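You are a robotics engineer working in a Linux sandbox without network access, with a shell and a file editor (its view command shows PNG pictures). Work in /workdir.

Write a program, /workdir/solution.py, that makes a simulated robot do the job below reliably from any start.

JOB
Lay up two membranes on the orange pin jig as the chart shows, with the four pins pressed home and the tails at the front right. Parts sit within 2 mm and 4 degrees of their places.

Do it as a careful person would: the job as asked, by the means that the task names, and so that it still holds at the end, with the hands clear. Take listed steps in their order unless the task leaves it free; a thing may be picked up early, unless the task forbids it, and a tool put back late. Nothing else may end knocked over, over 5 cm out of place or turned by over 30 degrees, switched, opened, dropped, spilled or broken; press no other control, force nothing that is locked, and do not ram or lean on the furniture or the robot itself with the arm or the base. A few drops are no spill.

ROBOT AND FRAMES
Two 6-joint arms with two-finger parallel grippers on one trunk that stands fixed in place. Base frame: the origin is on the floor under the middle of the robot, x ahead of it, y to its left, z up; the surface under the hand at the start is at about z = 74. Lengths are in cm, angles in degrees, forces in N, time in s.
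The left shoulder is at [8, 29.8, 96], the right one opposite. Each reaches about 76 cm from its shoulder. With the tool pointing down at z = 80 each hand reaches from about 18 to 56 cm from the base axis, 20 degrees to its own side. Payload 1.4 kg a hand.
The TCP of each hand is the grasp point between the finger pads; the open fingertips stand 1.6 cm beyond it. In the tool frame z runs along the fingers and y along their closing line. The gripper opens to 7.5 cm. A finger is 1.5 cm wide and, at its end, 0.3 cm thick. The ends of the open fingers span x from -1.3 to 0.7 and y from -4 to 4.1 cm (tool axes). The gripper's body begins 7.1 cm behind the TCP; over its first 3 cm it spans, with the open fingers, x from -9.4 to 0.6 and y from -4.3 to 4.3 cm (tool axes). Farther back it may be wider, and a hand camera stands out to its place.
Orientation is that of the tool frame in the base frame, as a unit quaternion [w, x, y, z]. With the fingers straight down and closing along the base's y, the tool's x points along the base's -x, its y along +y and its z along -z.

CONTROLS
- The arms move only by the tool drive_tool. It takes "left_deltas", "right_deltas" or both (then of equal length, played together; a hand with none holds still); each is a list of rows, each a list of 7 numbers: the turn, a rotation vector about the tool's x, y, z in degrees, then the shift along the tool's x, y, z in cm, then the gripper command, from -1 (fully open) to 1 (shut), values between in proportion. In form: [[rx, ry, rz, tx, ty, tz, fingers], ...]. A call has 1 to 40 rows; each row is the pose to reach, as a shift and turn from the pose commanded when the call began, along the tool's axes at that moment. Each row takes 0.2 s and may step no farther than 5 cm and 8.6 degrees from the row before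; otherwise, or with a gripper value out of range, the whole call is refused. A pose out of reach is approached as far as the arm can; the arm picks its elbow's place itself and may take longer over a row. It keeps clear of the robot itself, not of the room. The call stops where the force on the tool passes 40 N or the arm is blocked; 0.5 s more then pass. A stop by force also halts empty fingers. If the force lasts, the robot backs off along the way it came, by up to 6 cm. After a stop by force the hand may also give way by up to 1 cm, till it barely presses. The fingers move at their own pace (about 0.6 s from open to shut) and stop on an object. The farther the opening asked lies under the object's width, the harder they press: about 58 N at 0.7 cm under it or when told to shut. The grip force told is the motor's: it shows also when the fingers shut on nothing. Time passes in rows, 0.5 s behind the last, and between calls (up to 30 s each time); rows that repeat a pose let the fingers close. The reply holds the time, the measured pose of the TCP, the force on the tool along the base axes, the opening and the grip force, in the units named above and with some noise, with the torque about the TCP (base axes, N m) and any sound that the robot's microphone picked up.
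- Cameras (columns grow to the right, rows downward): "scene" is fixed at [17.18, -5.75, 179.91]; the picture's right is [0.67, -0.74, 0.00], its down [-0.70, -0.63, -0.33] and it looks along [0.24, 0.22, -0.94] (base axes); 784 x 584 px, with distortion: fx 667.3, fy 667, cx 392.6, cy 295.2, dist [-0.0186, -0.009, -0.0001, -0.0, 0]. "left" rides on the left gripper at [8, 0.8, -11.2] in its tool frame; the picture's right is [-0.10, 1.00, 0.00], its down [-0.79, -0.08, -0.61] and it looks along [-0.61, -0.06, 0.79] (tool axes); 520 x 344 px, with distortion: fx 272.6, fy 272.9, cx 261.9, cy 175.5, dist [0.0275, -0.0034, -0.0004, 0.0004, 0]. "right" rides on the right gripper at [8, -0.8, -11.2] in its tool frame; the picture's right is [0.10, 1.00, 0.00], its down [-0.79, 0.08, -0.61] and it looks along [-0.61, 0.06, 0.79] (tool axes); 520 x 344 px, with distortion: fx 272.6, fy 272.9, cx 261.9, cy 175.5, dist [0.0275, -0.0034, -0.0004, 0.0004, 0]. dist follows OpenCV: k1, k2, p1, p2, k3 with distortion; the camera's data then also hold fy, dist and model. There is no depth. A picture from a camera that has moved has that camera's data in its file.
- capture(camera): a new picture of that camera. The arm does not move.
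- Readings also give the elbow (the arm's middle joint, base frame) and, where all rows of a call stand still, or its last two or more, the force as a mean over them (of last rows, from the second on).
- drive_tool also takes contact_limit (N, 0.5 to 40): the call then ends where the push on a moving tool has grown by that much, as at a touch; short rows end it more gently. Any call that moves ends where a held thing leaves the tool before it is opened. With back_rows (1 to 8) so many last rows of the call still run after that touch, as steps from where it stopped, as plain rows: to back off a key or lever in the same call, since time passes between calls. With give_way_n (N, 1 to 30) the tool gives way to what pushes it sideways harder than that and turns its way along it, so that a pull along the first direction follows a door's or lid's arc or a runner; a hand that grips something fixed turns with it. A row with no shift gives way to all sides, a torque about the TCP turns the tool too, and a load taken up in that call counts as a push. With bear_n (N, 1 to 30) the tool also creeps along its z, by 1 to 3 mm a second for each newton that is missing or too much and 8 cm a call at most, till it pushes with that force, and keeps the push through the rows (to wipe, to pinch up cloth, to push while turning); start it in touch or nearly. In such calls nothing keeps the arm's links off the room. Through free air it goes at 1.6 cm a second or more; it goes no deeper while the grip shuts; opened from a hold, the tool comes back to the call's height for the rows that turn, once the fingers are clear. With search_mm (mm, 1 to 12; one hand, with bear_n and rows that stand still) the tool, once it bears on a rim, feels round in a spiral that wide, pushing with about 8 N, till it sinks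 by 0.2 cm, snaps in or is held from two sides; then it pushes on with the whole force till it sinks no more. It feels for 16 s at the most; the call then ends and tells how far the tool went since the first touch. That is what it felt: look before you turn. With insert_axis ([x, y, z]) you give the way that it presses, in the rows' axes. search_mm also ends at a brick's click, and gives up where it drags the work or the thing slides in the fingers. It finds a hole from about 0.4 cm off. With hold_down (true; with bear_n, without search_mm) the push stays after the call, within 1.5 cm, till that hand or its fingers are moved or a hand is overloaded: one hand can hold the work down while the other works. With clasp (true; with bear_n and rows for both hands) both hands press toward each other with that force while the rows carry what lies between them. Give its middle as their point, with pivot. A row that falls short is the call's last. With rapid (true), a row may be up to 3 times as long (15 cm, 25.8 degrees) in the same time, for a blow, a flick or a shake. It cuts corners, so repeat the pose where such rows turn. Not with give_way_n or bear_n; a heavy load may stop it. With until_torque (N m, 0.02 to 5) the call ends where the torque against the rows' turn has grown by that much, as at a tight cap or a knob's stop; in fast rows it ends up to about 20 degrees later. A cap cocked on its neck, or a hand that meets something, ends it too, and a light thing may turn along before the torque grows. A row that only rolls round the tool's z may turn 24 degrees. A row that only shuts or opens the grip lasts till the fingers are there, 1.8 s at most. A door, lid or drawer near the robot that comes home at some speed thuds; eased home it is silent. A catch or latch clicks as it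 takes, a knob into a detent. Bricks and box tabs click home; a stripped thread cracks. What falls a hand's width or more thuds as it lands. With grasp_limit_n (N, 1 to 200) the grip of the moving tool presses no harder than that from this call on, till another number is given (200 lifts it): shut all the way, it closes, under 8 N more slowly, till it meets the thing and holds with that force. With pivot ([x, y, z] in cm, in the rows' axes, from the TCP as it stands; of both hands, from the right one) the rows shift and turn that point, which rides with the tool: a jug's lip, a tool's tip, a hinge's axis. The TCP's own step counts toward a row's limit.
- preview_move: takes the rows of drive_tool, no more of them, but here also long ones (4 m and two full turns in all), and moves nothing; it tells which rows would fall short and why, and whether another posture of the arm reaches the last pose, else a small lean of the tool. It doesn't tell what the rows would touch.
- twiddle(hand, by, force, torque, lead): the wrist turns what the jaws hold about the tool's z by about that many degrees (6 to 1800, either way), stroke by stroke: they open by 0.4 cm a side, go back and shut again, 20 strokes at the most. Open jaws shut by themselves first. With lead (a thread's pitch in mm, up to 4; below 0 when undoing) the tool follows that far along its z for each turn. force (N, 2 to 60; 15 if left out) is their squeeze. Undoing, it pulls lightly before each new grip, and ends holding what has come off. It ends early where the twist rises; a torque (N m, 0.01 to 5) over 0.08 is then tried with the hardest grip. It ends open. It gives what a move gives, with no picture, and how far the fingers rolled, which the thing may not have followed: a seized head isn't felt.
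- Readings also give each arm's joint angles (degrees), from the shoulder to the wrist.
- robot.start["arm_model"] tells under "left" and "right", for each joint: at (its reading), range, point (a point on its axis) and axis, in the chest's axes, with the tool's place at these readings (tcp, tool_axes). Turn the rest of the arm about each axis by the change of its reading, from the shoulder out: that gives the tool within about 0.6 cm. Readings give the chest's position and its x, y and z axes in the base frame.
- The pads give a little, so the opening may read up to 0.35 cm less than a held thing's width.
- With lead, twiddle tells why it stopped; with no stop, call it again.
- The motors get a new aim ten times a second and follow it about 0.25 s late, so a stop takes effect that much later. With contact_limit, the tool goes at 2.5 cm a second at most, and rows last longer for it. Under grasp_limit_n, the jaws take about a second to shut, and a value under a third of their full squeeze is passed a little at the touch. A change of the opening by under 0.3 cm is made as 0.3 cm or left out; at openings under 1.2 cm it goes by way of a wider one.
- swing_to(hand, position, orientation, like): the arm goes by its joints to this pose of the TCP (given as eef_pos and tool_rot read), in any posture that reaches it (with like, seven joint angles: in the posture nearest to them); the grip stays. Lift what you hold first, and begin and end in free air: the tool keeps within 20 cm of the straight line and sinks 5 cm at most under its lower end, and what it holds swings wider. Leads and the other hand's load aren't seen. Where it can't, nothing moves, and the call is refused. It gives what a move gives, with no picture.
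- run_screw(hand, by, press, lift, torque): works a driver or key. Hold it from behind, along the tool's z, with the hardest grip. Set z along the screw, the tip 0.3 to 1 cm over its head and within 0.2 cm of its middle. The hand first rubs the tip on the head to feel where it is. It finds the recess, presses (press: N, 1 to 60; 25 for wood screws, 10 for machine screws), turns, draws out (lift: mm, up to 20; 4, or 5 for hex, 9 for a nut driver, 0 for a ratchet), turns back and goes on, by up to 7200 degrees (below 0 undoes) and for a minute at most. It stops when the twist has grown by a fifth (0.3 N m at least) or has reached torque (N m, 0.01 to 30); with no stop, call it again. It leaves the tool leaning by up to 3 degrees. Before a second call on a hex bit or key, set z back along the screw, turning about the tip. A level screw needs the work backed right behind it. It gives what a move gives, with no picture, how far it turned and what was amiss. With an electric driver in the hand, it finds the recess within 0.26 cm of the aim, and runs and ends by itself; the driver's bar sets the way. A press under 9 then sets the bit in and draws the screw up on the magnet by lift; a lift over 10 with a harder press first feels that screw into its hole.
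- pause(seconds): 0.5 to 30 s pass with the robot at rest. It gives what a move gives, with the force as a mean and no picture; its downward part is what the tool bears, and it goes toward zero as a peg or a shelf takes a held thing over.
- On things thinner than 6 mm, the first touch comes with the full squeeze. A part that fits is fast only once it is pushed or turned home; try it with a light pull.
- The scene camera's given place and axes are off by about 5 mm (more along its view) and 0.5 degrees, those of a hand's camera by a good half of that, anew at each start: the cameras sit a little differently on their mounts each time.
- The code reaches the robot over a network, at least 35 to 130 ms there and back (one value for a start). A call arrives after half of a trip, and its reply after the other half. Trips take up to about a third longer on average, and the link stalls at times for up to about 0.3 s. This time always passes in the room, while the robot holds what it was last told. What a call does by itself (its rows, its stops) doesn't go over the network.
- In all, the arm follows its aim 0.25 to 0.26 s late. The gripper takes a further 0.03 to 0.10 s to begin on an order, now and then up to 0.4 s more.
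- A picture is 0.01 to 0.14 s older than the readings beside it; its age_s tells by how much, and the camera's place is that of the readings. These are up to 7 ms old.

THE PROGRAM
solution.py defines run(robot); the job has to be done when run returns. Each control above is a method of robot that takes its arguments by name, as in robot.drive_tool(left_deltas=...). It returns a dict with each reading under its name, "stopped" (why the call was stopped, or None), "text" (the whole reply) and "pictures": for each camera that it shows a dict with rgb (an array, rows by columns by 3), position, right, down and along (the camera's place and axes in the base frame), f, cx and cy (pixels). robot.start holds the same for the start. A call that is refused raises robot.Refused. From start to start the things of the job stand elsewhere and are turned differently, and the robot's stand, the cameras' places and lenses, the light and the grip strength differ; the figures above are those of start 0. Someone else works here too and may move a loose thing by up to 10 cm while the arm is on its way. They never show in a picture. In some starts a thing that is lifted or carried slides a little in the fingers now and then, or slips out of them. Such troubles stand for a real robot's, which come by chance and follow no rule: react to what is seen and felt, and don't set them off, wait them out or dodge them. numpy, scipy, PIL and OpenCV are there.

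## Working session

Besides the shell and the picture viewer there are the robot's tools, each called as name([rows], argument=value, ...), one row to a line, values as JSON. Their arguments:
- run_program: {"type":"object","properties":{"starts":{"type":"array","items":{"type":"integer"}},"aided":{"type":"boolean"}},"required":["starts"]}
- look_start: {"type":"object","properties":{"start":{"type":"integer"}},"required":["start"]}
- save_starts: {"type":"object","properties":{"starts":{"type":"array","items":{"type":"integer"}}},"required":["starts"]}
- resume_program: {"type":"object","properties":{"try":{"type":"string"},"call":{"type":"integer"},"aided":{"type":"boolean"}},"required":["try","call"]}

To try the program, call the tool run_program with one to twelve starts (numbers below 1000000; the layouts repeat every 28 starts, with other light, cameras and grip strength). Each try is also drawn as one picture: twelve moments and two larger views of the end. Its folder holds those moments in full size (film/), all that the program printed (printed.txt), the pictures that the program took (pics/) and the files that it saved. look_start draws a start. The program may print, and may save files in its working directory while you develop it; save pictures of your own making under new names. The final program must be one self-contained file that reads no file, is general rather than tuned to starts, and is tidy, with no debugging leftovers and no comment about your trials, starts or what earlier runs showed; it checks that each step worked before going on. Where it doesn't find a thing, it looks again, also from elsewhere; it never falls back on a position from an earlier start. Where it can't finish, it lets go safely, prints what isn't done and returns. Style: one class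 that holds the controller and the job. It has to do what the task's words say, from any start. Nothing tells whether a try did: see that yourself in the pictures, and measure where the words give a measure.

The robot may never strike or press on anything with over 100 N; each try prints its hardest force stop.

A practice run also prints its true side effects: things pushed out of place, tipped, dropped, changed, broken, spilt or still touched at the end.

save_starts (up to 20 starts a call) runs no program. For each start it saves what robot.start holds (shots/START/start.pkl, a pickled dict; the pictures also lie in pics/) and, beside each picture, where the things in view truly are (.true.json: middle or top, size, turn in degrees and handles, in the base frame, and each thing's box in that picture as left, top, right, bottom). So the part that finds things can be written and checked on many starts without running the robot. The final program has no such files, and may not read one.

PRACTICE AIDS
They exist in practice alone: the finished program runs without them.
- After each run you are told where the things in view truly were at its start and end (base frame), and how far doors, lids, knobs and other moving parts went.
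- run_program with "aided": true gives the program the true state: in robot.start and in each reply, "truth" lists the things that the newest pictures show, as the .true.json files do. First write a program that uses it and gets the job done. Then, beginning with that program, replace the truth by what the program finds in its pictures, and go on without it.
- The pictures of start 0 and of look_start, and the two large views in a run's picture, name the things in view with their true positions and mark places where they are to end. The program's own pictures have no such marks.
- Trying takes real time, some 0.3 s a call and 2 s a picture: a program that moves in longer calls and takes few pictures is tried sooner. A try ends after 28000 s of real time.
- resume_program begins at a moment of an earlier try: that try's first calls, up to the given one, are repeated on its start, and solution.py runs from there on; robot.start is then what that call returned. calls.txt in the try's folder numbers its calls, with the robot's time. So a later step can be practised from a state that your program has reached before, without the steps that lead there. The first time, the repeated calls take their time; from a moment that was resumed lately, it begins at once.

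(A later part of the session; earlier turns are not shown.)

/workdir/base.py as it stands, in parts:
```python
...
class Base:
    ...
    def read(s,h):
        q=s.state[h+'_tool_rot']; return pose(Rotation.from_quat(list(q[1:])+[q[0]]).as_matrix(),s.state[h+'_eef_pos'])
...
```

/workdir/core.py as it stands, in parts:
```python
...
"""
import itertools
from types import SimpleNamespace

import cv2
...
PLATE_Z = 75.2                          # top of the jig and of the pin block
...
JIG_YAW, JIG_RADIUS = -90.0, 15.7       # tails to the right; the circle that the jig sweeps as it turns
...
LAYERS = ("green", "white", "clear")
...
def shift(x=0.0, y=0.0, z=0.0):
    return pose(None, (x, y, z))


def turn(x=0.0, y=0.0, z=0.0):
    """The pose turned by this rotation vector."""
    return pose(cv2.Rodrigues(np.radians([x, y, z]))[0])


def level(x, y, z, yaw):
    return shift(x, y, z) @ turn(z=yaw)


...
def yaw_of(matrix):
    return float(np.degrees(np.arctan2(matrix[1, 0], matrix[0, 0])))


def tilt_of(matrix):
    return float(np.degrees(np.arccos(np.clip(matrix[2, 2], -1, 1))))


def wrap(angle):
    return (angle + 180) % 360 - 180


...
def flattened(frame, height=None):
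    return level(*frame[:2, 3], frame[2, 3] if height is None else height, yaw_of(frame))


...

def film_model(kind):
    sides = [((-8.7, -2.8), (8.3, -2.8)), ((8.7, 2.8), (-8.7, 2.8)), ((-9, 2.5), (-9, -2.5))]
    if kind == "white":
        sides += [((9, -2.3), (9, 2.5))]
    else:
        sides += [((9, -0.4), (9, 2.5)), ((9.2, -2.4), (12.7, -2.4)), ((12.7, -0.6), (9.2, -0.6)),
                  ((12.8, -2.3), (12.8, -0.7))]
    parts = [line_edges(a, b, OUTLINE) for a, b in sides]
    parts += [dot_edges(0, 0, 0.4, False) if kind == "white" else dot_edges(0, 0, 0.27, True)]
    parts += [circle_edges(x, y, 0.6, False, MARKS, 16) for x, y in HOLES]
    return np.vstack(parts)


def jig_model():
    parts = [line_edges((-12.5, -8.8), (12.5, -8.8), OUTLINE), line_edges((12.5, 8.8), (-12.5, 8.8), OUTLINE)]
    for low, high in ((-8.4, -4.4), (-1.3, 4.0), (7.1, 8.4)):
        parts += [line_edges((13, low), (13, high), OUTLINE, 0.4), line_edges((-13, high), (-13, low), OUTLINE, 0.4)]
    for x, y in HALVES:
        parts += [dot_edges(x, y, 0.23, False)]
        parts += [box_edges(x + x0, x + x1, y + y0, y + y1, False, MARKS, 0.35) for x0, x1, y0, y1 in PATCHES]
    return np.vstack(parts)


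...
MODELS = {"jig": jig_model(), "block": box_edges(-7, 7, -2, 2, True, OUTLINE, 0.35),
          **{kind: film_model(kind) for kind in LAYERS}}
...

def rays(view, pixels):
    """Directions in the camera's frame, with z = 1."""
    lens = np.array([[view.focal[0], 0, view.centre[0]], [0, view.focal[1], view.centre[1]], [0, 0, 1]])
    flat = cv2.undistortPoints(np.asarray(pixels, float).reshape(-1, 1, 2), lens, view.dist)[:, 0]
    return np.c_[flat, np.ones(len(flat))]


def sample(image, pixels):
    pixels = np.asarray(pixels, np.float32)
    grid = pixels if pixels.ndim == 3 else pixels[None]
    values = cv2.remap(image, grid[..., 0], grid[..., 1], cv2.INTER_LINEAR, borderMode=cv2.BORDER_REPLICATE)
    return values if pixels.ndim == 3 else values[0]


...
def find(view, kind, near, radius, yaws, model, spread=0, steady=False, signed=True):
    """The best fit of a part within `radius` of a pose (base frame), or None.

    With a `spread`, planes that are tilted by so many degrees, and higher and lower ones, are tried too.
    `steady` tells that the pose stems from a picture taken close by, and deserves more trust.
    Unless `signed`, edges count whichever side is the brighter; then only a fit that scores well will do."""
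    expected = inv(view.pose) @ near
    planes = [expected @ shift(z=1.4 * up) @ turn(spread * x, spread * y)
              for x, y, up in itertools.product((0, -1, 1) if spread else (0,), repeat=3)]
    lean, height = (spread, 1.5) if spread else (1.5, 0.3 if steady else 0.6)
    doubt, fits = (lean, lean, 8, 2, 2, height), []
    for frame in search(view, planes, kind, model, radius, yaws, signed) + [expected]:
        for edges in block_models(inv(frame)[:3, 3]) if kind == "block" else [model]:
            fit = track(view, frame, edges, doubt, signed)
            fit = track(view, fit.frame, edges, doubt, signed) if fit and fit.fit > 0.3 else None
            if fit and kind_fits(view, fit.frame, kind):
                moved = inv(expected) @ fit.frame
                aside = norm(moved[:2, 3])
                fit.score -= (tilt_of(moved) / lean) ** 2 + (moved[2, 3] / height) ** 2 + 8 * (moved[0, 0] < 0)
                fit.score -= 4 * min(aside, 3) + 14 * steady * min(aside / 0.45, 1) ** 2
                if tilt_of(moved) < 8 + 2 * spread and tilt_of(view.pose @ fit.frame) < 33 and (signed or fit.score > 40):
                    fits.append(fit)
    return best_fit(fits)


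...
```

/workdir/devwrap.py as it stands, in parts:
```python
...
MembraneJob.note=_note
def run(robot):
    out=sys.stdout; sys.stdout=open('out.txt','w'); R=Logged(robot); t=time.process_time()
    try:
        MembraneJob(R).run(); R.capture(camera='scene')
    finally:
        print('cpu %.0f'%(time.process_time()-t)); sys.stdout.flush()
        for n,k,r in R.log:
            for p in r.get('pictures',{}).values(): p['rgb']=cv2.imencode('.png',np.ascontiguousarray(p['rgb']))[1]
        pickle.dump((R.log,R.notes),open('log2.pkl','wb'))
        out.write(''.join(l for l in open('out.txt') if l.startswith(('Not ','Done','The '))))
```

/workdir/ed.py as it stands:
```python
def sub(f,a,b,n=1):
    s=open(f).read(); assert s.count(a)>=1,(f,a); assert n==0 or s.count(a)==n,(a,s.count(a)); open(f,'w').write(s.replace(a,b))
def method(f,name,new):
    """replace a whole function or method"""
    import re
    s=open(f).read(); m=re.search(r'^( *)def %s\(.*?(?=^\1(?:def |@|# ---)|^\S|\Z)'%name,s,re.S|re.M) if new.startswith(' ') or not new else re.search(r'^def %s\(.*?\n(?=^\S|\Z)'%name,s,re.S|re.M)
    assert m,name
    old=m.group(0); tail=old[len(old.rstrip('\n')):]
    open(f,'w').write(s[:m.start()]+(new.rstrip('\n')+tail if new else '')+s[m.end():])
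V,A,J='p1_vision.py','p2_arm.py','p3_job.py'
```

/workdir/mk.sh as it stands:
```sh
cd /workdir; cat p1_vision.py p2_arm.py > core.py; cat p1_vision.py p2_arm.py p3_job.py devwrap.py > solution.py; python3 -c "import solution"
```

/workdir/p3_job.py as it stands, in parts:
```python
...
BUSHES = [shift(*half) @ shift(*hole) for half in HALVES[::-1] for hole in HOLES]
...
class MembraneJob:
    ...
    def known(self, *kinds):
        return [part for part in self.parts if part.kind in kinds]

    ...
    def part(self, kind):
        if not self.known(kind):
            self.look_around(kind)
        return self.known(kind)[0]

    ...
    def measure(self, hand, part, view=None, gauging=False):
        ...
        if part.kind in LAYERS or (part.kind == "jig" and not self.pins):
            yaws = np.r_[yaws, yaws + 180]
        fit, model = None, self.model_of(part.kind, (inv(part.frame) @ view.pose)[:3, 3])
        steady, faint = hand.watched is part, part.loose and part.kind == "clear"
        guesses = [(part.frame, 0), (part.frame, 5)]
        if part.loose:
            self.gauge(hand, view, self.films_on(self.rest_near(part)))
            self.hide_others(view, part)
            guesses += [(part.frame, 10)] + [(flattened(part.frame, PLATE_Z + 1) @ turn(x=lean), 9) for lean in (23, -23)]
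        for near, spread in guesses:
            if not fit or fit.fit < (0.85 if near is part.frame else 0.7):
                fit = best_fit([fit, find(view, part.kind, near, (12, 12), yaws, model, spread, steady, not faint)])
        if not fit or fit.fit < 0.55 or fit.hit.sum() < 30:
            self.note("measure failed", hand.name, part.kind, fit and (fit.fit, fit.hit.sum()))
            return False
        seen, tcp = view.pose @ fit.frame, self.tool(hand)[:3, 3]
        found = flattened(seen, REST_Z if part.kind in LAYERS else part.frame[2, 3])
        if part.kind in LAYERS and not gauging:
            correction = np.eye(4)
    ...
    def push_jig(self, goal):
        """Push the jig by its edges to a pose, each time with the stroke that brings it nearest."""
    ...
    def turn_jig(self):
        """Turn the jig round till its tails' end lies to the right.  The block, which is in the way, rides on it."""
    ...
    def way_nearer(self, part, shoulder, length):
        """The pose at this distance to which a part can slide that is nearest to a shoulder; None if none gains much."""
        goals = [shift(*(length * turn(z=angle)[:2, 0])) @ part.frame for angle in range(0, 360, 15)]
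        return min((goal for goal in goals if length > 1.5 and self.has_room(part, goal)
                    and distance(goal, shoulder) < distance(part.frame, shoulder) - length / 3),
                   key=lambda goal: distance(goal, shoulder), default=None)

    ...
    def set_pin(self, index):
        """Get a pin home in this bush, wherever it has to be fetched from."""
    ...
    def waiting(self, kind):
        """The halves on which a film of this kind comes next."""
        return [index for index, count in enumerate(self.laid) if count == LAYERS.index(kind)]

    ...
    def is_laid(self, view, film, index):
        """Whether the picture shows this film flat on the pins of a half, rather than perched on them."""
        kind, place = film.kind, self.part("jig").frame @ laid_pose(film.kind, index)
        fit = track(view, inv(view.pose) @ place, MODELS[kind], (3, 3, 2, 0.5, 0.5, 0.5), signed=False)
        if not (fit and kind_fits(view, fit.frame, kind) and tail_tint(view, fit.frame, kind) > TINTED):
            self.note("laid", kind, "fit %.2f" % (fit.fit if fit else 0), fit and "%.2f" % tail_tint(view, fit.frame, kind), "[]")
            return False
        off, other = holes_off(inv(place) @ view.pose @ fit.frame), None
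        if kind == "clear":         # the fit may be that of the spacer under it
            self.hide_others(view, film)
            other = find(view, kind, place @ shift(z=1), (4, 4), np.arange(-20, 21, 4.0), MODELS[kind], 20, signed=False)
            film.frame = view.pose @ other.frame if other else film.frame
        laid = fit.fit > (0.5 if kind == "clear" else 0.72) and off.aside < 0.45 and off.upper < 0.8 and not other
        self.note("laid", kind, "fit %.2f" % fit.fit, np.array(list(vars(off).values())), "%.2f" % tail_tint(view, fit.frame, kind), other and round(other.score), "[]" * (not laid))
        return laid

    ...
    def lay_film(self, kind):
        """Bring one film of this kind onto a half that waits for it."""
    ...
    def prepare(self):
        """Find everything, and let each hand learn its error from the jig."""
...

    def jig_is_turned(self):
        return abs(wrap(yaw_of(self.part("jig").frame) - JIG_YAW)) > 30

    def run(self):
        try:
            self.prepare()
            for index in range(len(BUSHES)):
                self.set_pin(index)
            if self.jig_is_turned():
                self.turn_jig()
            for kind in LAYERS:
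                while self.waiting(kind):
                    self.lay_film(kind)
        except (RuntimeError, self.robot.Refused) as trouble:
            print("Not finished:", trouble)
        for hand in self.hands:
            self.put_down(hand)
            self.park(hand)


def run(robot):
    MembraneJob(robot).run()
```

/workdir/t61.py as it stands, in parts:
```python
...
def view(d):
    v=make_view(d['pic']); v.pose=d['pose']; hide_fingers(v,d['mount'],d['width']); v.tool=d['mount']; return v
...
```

run_program(starts=[17,22,6,13], aided=true)

```text
start 17: the program ran to its end; ended at 671 s after 429 calls; force stops 0; side effects: none; picture: runs/054_start17/film.png
truly, at the start (base frame, cm): pin jig middle [48.5, 4.0, 74.6], turned -90.0 degrees; clear keypad film middle [39.3, 31.9, 76.0], turned -86.0 degrees; green keypad film middle [48.2, 32.5, 76.0], turned -86.0 degrees; white spacer film middle [57.1, 35.1, 76.0], turned -86.0 degrees; white spacer film middle [32.7, -19.5, 76.0], turned -91.0 degrees; clear keypad film middle [41.6, -21.5, 76.0], turned -91.0 degrees; green keypad film middle [50.6, -21.6, 76.0], turned -91.0 degrees; register pin middle [31.5, 10.7, 75.7], turned -87.0 degrees; register pin middle [31.7, 7.3, 75.7], turned -87.0 degrees; register pin middle [31.9, 3.9, 75.7], turned -87.0 degrees; register pin middle [32.1, 0.5, 75.7], turned -87.0 degrees; pin block middle [31.8, 5.6, 74.6], turned -87.0 degrees; film rest middle [41.7, -19.6, 75.0], turned -91.0 degrees; film rest middle [48.1, 34.4, 75.0], turned -86.0 degrees
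truly, at the end (base frame, cm): pin jig middle [44.8, 3.4, 74.6], turned -89.0 degrees; clear keypad film middle [49.0, 2.8, 75.4], turned -90.0 degrees; green keypad film middle [49.0, 2.7, 75.2], turned -89.0 degrees; white spacer film middle [40.7, 4.6, 75.3], turned -90.0 degrees; white spacer film middle [49.0, 4.6, 75.3], turned -89.0 degrees; clear keypad film middle [40.7, 2.7, 75.4], turned -90.0 degrees; green keypad film middle [40.7, 2.7, 75.2], turned -90.0 degrees; register pin middle [50.3, 12.5, 75.7], turned -63.0 degrees; register pin middle [41.9, 12.5, 75.7], turned -98.0 degrees; register pin middle [50.4, -3.3, 75.7], turned -79.0 degrees; register pin middle [42.0, -3.3, 75.7], turned -60.0 degrees; door lever middle [8.9, 72.2, 102.1], turned to -0.0 degrees (shut 0.0, open 40.0); film rest middle [48.1, 34.4, 75.0], turned -86.0 degrees; film rest middle [37.3, -20.5, 75.0], turned -91.0 degrees
truly, parts that move: door lever turns from 0 (shut) to 40 (open) degrees: -0 at the start, -0 to -0 on the way, -0 at the end

start 22: the program ran to its end; ended at 521 s after 344 calls; force stops 0; side effects: none; picture: runs/054_start22/film.png
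truly, at the start (base frame, cm): pin jig middle [48.5, 4.0, 74.6], turned -90.0 degrees; clear keypad film middle [41.3, 36.0, 76.0], turned -114.0 degrees; green keypad film middle [49.5, 32.3, 76.0], turned -114.0 degrees; white spacer film middle [58.5, 30.4, 76.0], turned -114.0 degrees; white spacer film middle [40.1, -22.3, 76.0], turned -121.0 degrees; clear keypad film middle [46.8, -28.5, 76.0], turned -121.0 degrees; green keypad film middle [54.6, -33.1, 76.0], turned -121.0 degrees; register pin middle [31.6, 5.0, 75.7], turned -73.0 degrees; register pin middle [32.6, 1.7, 75.7], turned -73.0 degrees; register pin middle [33.7, -1.5, 75.7], turned -73.0 degrees; register pin middle [34.7, -4.8, 75.7], turned -73.0 degrees; pin block middle [33.1, 0.1, 74.6], turned -73.0 degrees; film rest middle [47.8, -26.8, 75.0], turned -121.0 degrees; film rest middle [50.3, 34.1, 75.0], turned -114.0 degrees
truly, at the end (base frame, cm): pin jig middle [48.5, 4.0, 74.6], turned -90.0 degrees; clear keypad film middle [52.8, 3.3, 75.4], turned -90.0 degrees; green keypad film middle [52.7, 3.2, 75.2], turned -90.0 degrees; white spacer film middle [44.3, 5.1, 75.3], turned -90.0 degrees; white spacer film middle [52.7, 5.1, 75.3], turned -90.0 degrees; clear keypad film middle [44.4, 3.2, 75.4], turned -90.0 degrees; green keypad film middle [44.3, 3.2, 75.2], turned -90.0 degrees; register pin middle [54.0, 13.1, 75.7], turned -107.0 degrees; register pin middle [45.6, 13.1, 75.7], turned -109.0 degrees; register pin middle [45.6, -2.7, 75.7], turned -54.0 degrees; register pin middle [54.0, -2.8, 75.7], turned -71.0 degrees; film rest middle [50.3, 34.1, 75.0], turned -114.0 degrees; film rest middle [47.8, -26.8, 75.0], turned -121.0 degrees
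truly, parts that move: door lever turns from 0 (shut) to 40 (open) degrees: -0 at the start, -0 to -0 on the way, -0 at the end

start 6: the program ran to its end; ended at 600 s after 383 calls; force stops 0; side effects: none; picture: runs/054_start6/film.png
truly, at the start (base frame, cm): pin jig middle [43.5, 14.0, 74.6], turned -90.0 degrees; clear keypad film middle [33.2, 44.3, 76.0], turned -89.0 degrees; green keypad film middle [42.2, 44.5, 76.0], turned -89.0 degrees; white spacer film middle [51.1, 46.5, 76.0], turned -89.0 degrees; white spacer film middle [34.5, -20.9, 76.0], turned -64.0 degrees; clear keypad film middle [43.4, -18.7, 76.0], turned -64.0 degrees; green keypad film middle [51.5, -14.8, 76.0], turned -64.0 degrees; register pin middle [28.5, 17.7, 75.7], turned -98.0 degrees; register pin middle [28.0, 14.3, 75.7], turned -98.0 degrees; register pin middle [27.6, 10.9, 75.7], turned -98.0 degrees; register pin middle [27.1, 7.5, 75.7], turned -98.0 degrees; pin block middle [27.8, 12.6, 74.6], turned -98.0 degrees; film rest middle [42.6, -17.0, 75.0], turned -64.0 degrees; film rest middle [42.2, 46.4, 75.0], turned -89.0 degrees; lay-up chart middle [70.8, 15.6, 87.3], turned -91.0 degrees
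truly, at the end (base frame, cm): pin jig middle [43.5, 14.0, 74.6], turned -90.0 degrees; clear keypad film middle [47.7, 13.2, 75.4], turned -90.0 degrees; green keypad film middle [47.7, 13.3, 75.2], turned -90.0 degrees; white spacer film middle [47.8, 15.2, 75.3], turned -90.0 degrees; white spacer film middle [39.3, 15.2, 75.3], turned -90.0 degrees; clear keypad film middle [39.3, 13.3, 75.4], turned -90.0 degrees; green keypad film middle [39.3, 13.3, 75.2], turned -90.0 degrees; register pin middle [49.0, 23.1, 75.7], turned -62.0 degrees; register pin middle [49.0, 7.3, 75.7], turned -74.0 degrees; register pin middle [40.6, 23.1, 75.7], turned -51.0 degrees; register pin middle [40.6, 7.3, 75.7], turned -67.0 degrees; film rest middle [42.2, 46.4, 75.0], turned -89.0 degrees; pin block middle [27.8, 12.6, 74.6], turned -98.0 degrees; film rest middle [42.6, -17.0, 75.0], turned -64.0 degrees; digital scale middle [59.8, -70.0, 96.9], turned -90.0 degrees
truly, parts that move: door lever turns from 0 (shut) to 40 (open) degrees: -0 at the start, -0 to -0 on the way, -0 at the end

start 13: the program ran to its end; ended at 449 s after 301 calls; force stops 0; side effects: none; picture: runs/054_start13/film.png
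truly, at the start (base frame, cm): pin jig middle [48.5, 4.0, 74.6], turned -90.0 degrees; clear keypad film middle [39.0, 32.7, 76.0], turned -75.0 degrees; green keypad film middle [47.7, 35.0, 76.0], turned -75.0 degrees; white spacer film middle [55.9, 39.2, 76.0], turned -75.0 degrees; white spacer film middle [35.2, -30.6, 76.0], turned -71.0 degrees; clear keypad film middle [44.4, -29.5, 76.0], turned -71.0 degrees; green keypad film middle [52.9, -26.6, 76.0], turned -71.0 degrees; register pin middle [32.8, 11.4, 75.7], turned -82.0 degrees; register pin middle [33.3, 8.1, 75.7], turned -82.0 degrees; register pin middle [33.8, 4.7, 75.7], turned -82.0 degrees; register pin middle [34.2, 1.4, 75.7], turned -82.0 degrees; pin block middle [33.5, 6.4, 74.6], turned -82.0 degrees; film rest middle [43.7, -27.7, 75.0], turned -71.0 degrees; door lever middle [8.9, 72.2, 102.1], turned to -0.0 degrees (shut 0.0, open 40.0); film rest middle [47.2, 36.9, 75.0], turned -75.0 degrees
truly, at the end (base frame, cm): pin jig middle [48.5, 4.0, 74.6], turned -90.0 degrees; clear keypad film middle [52.7, 3.3, 75.4], turned -90.0 degrees; green keypad film middle [52.8, 3.3, 75.2], turned -90.0 degrees; white spacer film middle [52.8, 5.2, 75.3], turned -90.0 degrees; white spacer film middle [44.4, 5.2, 75.3], turned -90.0 degrees; clear keypad film middle [44.4, 3.3, 75.4], turned -90.0 degrees; green keypad film middle [44.3, 3.3, 75.2], turned -90.0 degrees; register pin middle [45.7, 13.1, 75.7], turned -116.0 degrees; register pin middle [54.1, 13.1, 75.7], turned -109.0 degrees; register pin middle [45.6, -2.7, 75.7], turned -53.0 degrees; register pin middle [54.0, -2.7, 75.7], turned -72.0 degrees; door lever middle [8.9, 72.2, 102.1], turned to -0.0 degrees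 (shut 0.0, open 40.0); film rest middle [47.3, 36.9, 75.0], turned -75.0 degrees; film rest middle [43.7, -27.7, 75.0], turned -71.0 degrees
truly, parts that move: door lever turns from 0 (shut) to 40 (open) degrees: -0 at the start, -0 to -0 on the way, -0 at the end
```

```bash
cd /workdir && mkdir -p old10 && cp p1_vision.py p2_arm.py p3_job.py old10/ && cat mkfinal.py && python3 mkfinal.py && wc -l final.py && python3 - <<'E'
import re,ast
s=open('final.py').read()
t=ast.parse(s)
names=[n.name for n in ast.walk(t) if isinstance(n,ast.FunctionDef)]
consts=[x.id for n in t.body if isinstance(n,ast.Assign) for tg in n.targets for x in ast.walk(tg) if isinstance(x,ast.Name)]
for n in set(names+consts):
    c=len(re.findall(r'\b'+n+r'\b',s))
    if c<2: print('unused',n)
for n in ast.walk(t):
    if isinstance(n,ast.FunctionDef):
        st={x.id for x in ast.walk(n) if isinstance(x,ast.Name) and isinstance(x.ctx,ast.Store)}
        ld={x.id for x in ast.walk(n) if isinstance(x,ast.Name) and isinstance(x.ctx,ast.Load)}
        args={a.arg for a in n.args.args}-{'self'}
        u=(st|args)-ld-{'_'}
        if u: print(n.name,'unused vars',u)
        if not ast.get_docstring(n) and n.end_lineno-n.lineno>6: print('nodoc',n.name,n.end_lineno-n.lineno)
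E
python3 -m pyflakes final.py 2>&1 | head; python3 -m pycodestyle --max-line-length=120 final.py 2>&1 | head
```

```text
import re
text=''.join(open(f).read() for f in ('p1_vision.py','p2_arm.py','p3_job.py'))
lines=[l for l in text.split('\n') if not re.match(r'\s*self\.note\(',l) and not l.endswith('# dev')]
open('final.py','w').write('\n'.join(lines))
print(len(lines),'lines; long:',[i+1 for i,l in enumerate(lines) if len(l)>120])
1837 lines; long: [450, 990, 1210, 1748]
1836 final.py
unused __init__
unused rays
nodoc film_model 10
nodoc jig_model 7
nodoc __init__ 17
nodoc run 14
python3.13: No module named pyflakes
python3.13: No module named pycodestyle
```

```bash
cd /workdir && cat > e3.py <<'E'
from ed import *
s=open(V).read()
a=s.index('def rays('); b=s.index('def sample(')
open(V,'w').write(s[:a]+s[b:])
sub(V, '''                if tilt_of(moved) < 8 + 2 * spread and tilt_of(view.pose @ fit.frame) < 33 and (signed or fit.score > 40):
''', '''                plausible = tilt_of(moved) < 8 + 2 * spread and tilt_of(view.pose @ fit.frame) < 33
                if plausible and (signed or fit.score > 40):
''')
sub(J, '''            guesses += [(part.frame, 10)] + [(flattened(part.frame, PLATE_Z + 1) @ turn(x=lean), 9) for lean in (23, -23)]
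''', '''            guesses += [(part.frame, 10)]
            guesses += [(flattened(part.frame, PLATE_Z + 1) @ turn(x=lean), 9) for lean in (23, -23)]
''')
sub(J, '''        """The pose at this distance to which a part can slide that is nearest to a shoulder; None if none gains much."""
''', '''        """The pose nearest to a shoulder that a part can slide to over this length; None if none gains much."""
''')
sub(J, '''            other = find(view, kind, place @ shift(z=1), (4, 4), np.arange(-20, 21, 4.0), MODELS[kind], 20, signed=False)
''', '''            yaws = np.arange(-20, 21, 4.0)
            other = find(view, kind, place @ shift(z=1), (4, 4), yaws, MODELS[kind], 20, signed=False)
''')
s=open(J).read()
a=s.index('    def jig_is_turned(self):'); b=s.index('def run(robot):')
open(J,'w').write(s[:a]+'''    def jig_is_turned(self):
        return abs(wrap(yaw_of(self.part("jig").frame) - JIG_YAW)) > 15

    def work(self):
        """The steps of the chart."""
        self.prepare()
        for index in range(len(BUSHES)):
            self.set_pin(index)
        if self.jig_is_turned():
            self.turn_jig()
        for kind in LAYERS:
            while self.waiting(kind):
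                self.lay_film(kind)
        if self.jig_is_turned():
            self.push_jig(level(*self.part("jig").frame[:3, 3], JIG_YAW))

    def left_to_do(self):
        """What the job still lacks, in words."""
        counts = {"pins to press home": len(BUSHES) - len(self.pins)}
        counts.update({f"{kind} films to lay": sum(count <= layer for count in self.laid)
                       for layer, kind in enumerate(LAYERS)})
        turning = ["the jig to turn"] if self.known("jig") and self.jig_is_turned() else []
        return [f"{what}: {count}" for what, count in counts.items() if count] + turning

    def run(self):
        """Do the job.  However it ends, set down what the hands hold and take them clear."""
        steps = [self.work] + [partial(step, hand) for step in (self.put_down, self.park) for hand in self.hands]
        for step in steps:
            try:
                step()
            except Exception as trouble:
                print("Stopped:", trouble)
                import traceback; traceback.print_exc(file=sys.stdout)  # dev
        remaining = self.left_to_do()
        print("Not done: " + "; ".join(remaining) if remaining else "Done: both membranes are laid up.")


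'''+s[b:])
sub(V, '''import itertools
from types''', '''import itertools
from functools import partial
from types''')
sub(V, '''def film_model(kind):
''', '''def film_model(kind):
    """The outline, dots and holes of a film; the white one has windows for dots, and no tail."""
''')
sub(V, '''def jig_model():
''', '''def jig_model():
    """The jig's outline between its notches, and the dots and marks of both halves."""
''')
E
python3 e3.py && sed -i "s/startswith(('Not ','Done','The '))/startswith(('Not ','Stopped'))/" devwrap.py && cat chk.py && sh mk.sh && python3 mkfinal.py && python3 -c "import solution, final"
```

```text
"""python3 chk.py RUN : judge the end state of aided runs from the log's last truth, and list events"""
import sys,glob,re,numpy as np
for f in sorted(glob.glob('/workdir/runs/%03d_start*'%int(sys.argv[1])),key=lambda f:int(f.split('start')[1])):
    L=open(f+'/out.txt').read().split('\n'); ev=[]; n=0
    for l in L:
        w=l.split()
        if len(w)<2: continue
        if w[0].isdigit(): n=int(w[0])
        if w[1] in('slipped','empty','slide','dropped','lying','examine'): ev.append('%s:%s'%(w[0],w[1]+('-'+w[2] if w[1] in('slipped','dropped','examine') else '')))
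        elif w[1]=='ease': ev.append('%s:ease-%s'%(w[0],w[2]))
        elif w[1]=='measure' and w[2]=='failed': ev.append(w[0]+':mf')
        elif w[1]=='pressed' and w[2]=='False': ev.append(w[0]+':nosnap')
        elif w[1]=='laid' and ('[]' in l): ev.append(w[0]+':notlaid')
        elif w[0]=='#' and 'out of reach' in l: ev.append(w[1]+':oor')
        elif w[0]=='#' and 'force' in l and 'bears' not in l: ev.append(w[1]+':FORCE')
        elif l.startswith(('Not','Trace')): ev.append(l[:60])
    print(f.split('/')[-1],n,L[-2],'pecks',sum(' pecked' in l for l in L),'plans',sum(' film plan' in l for l in L),' '.join(ev[:30]))
1852 lines; long: []
```

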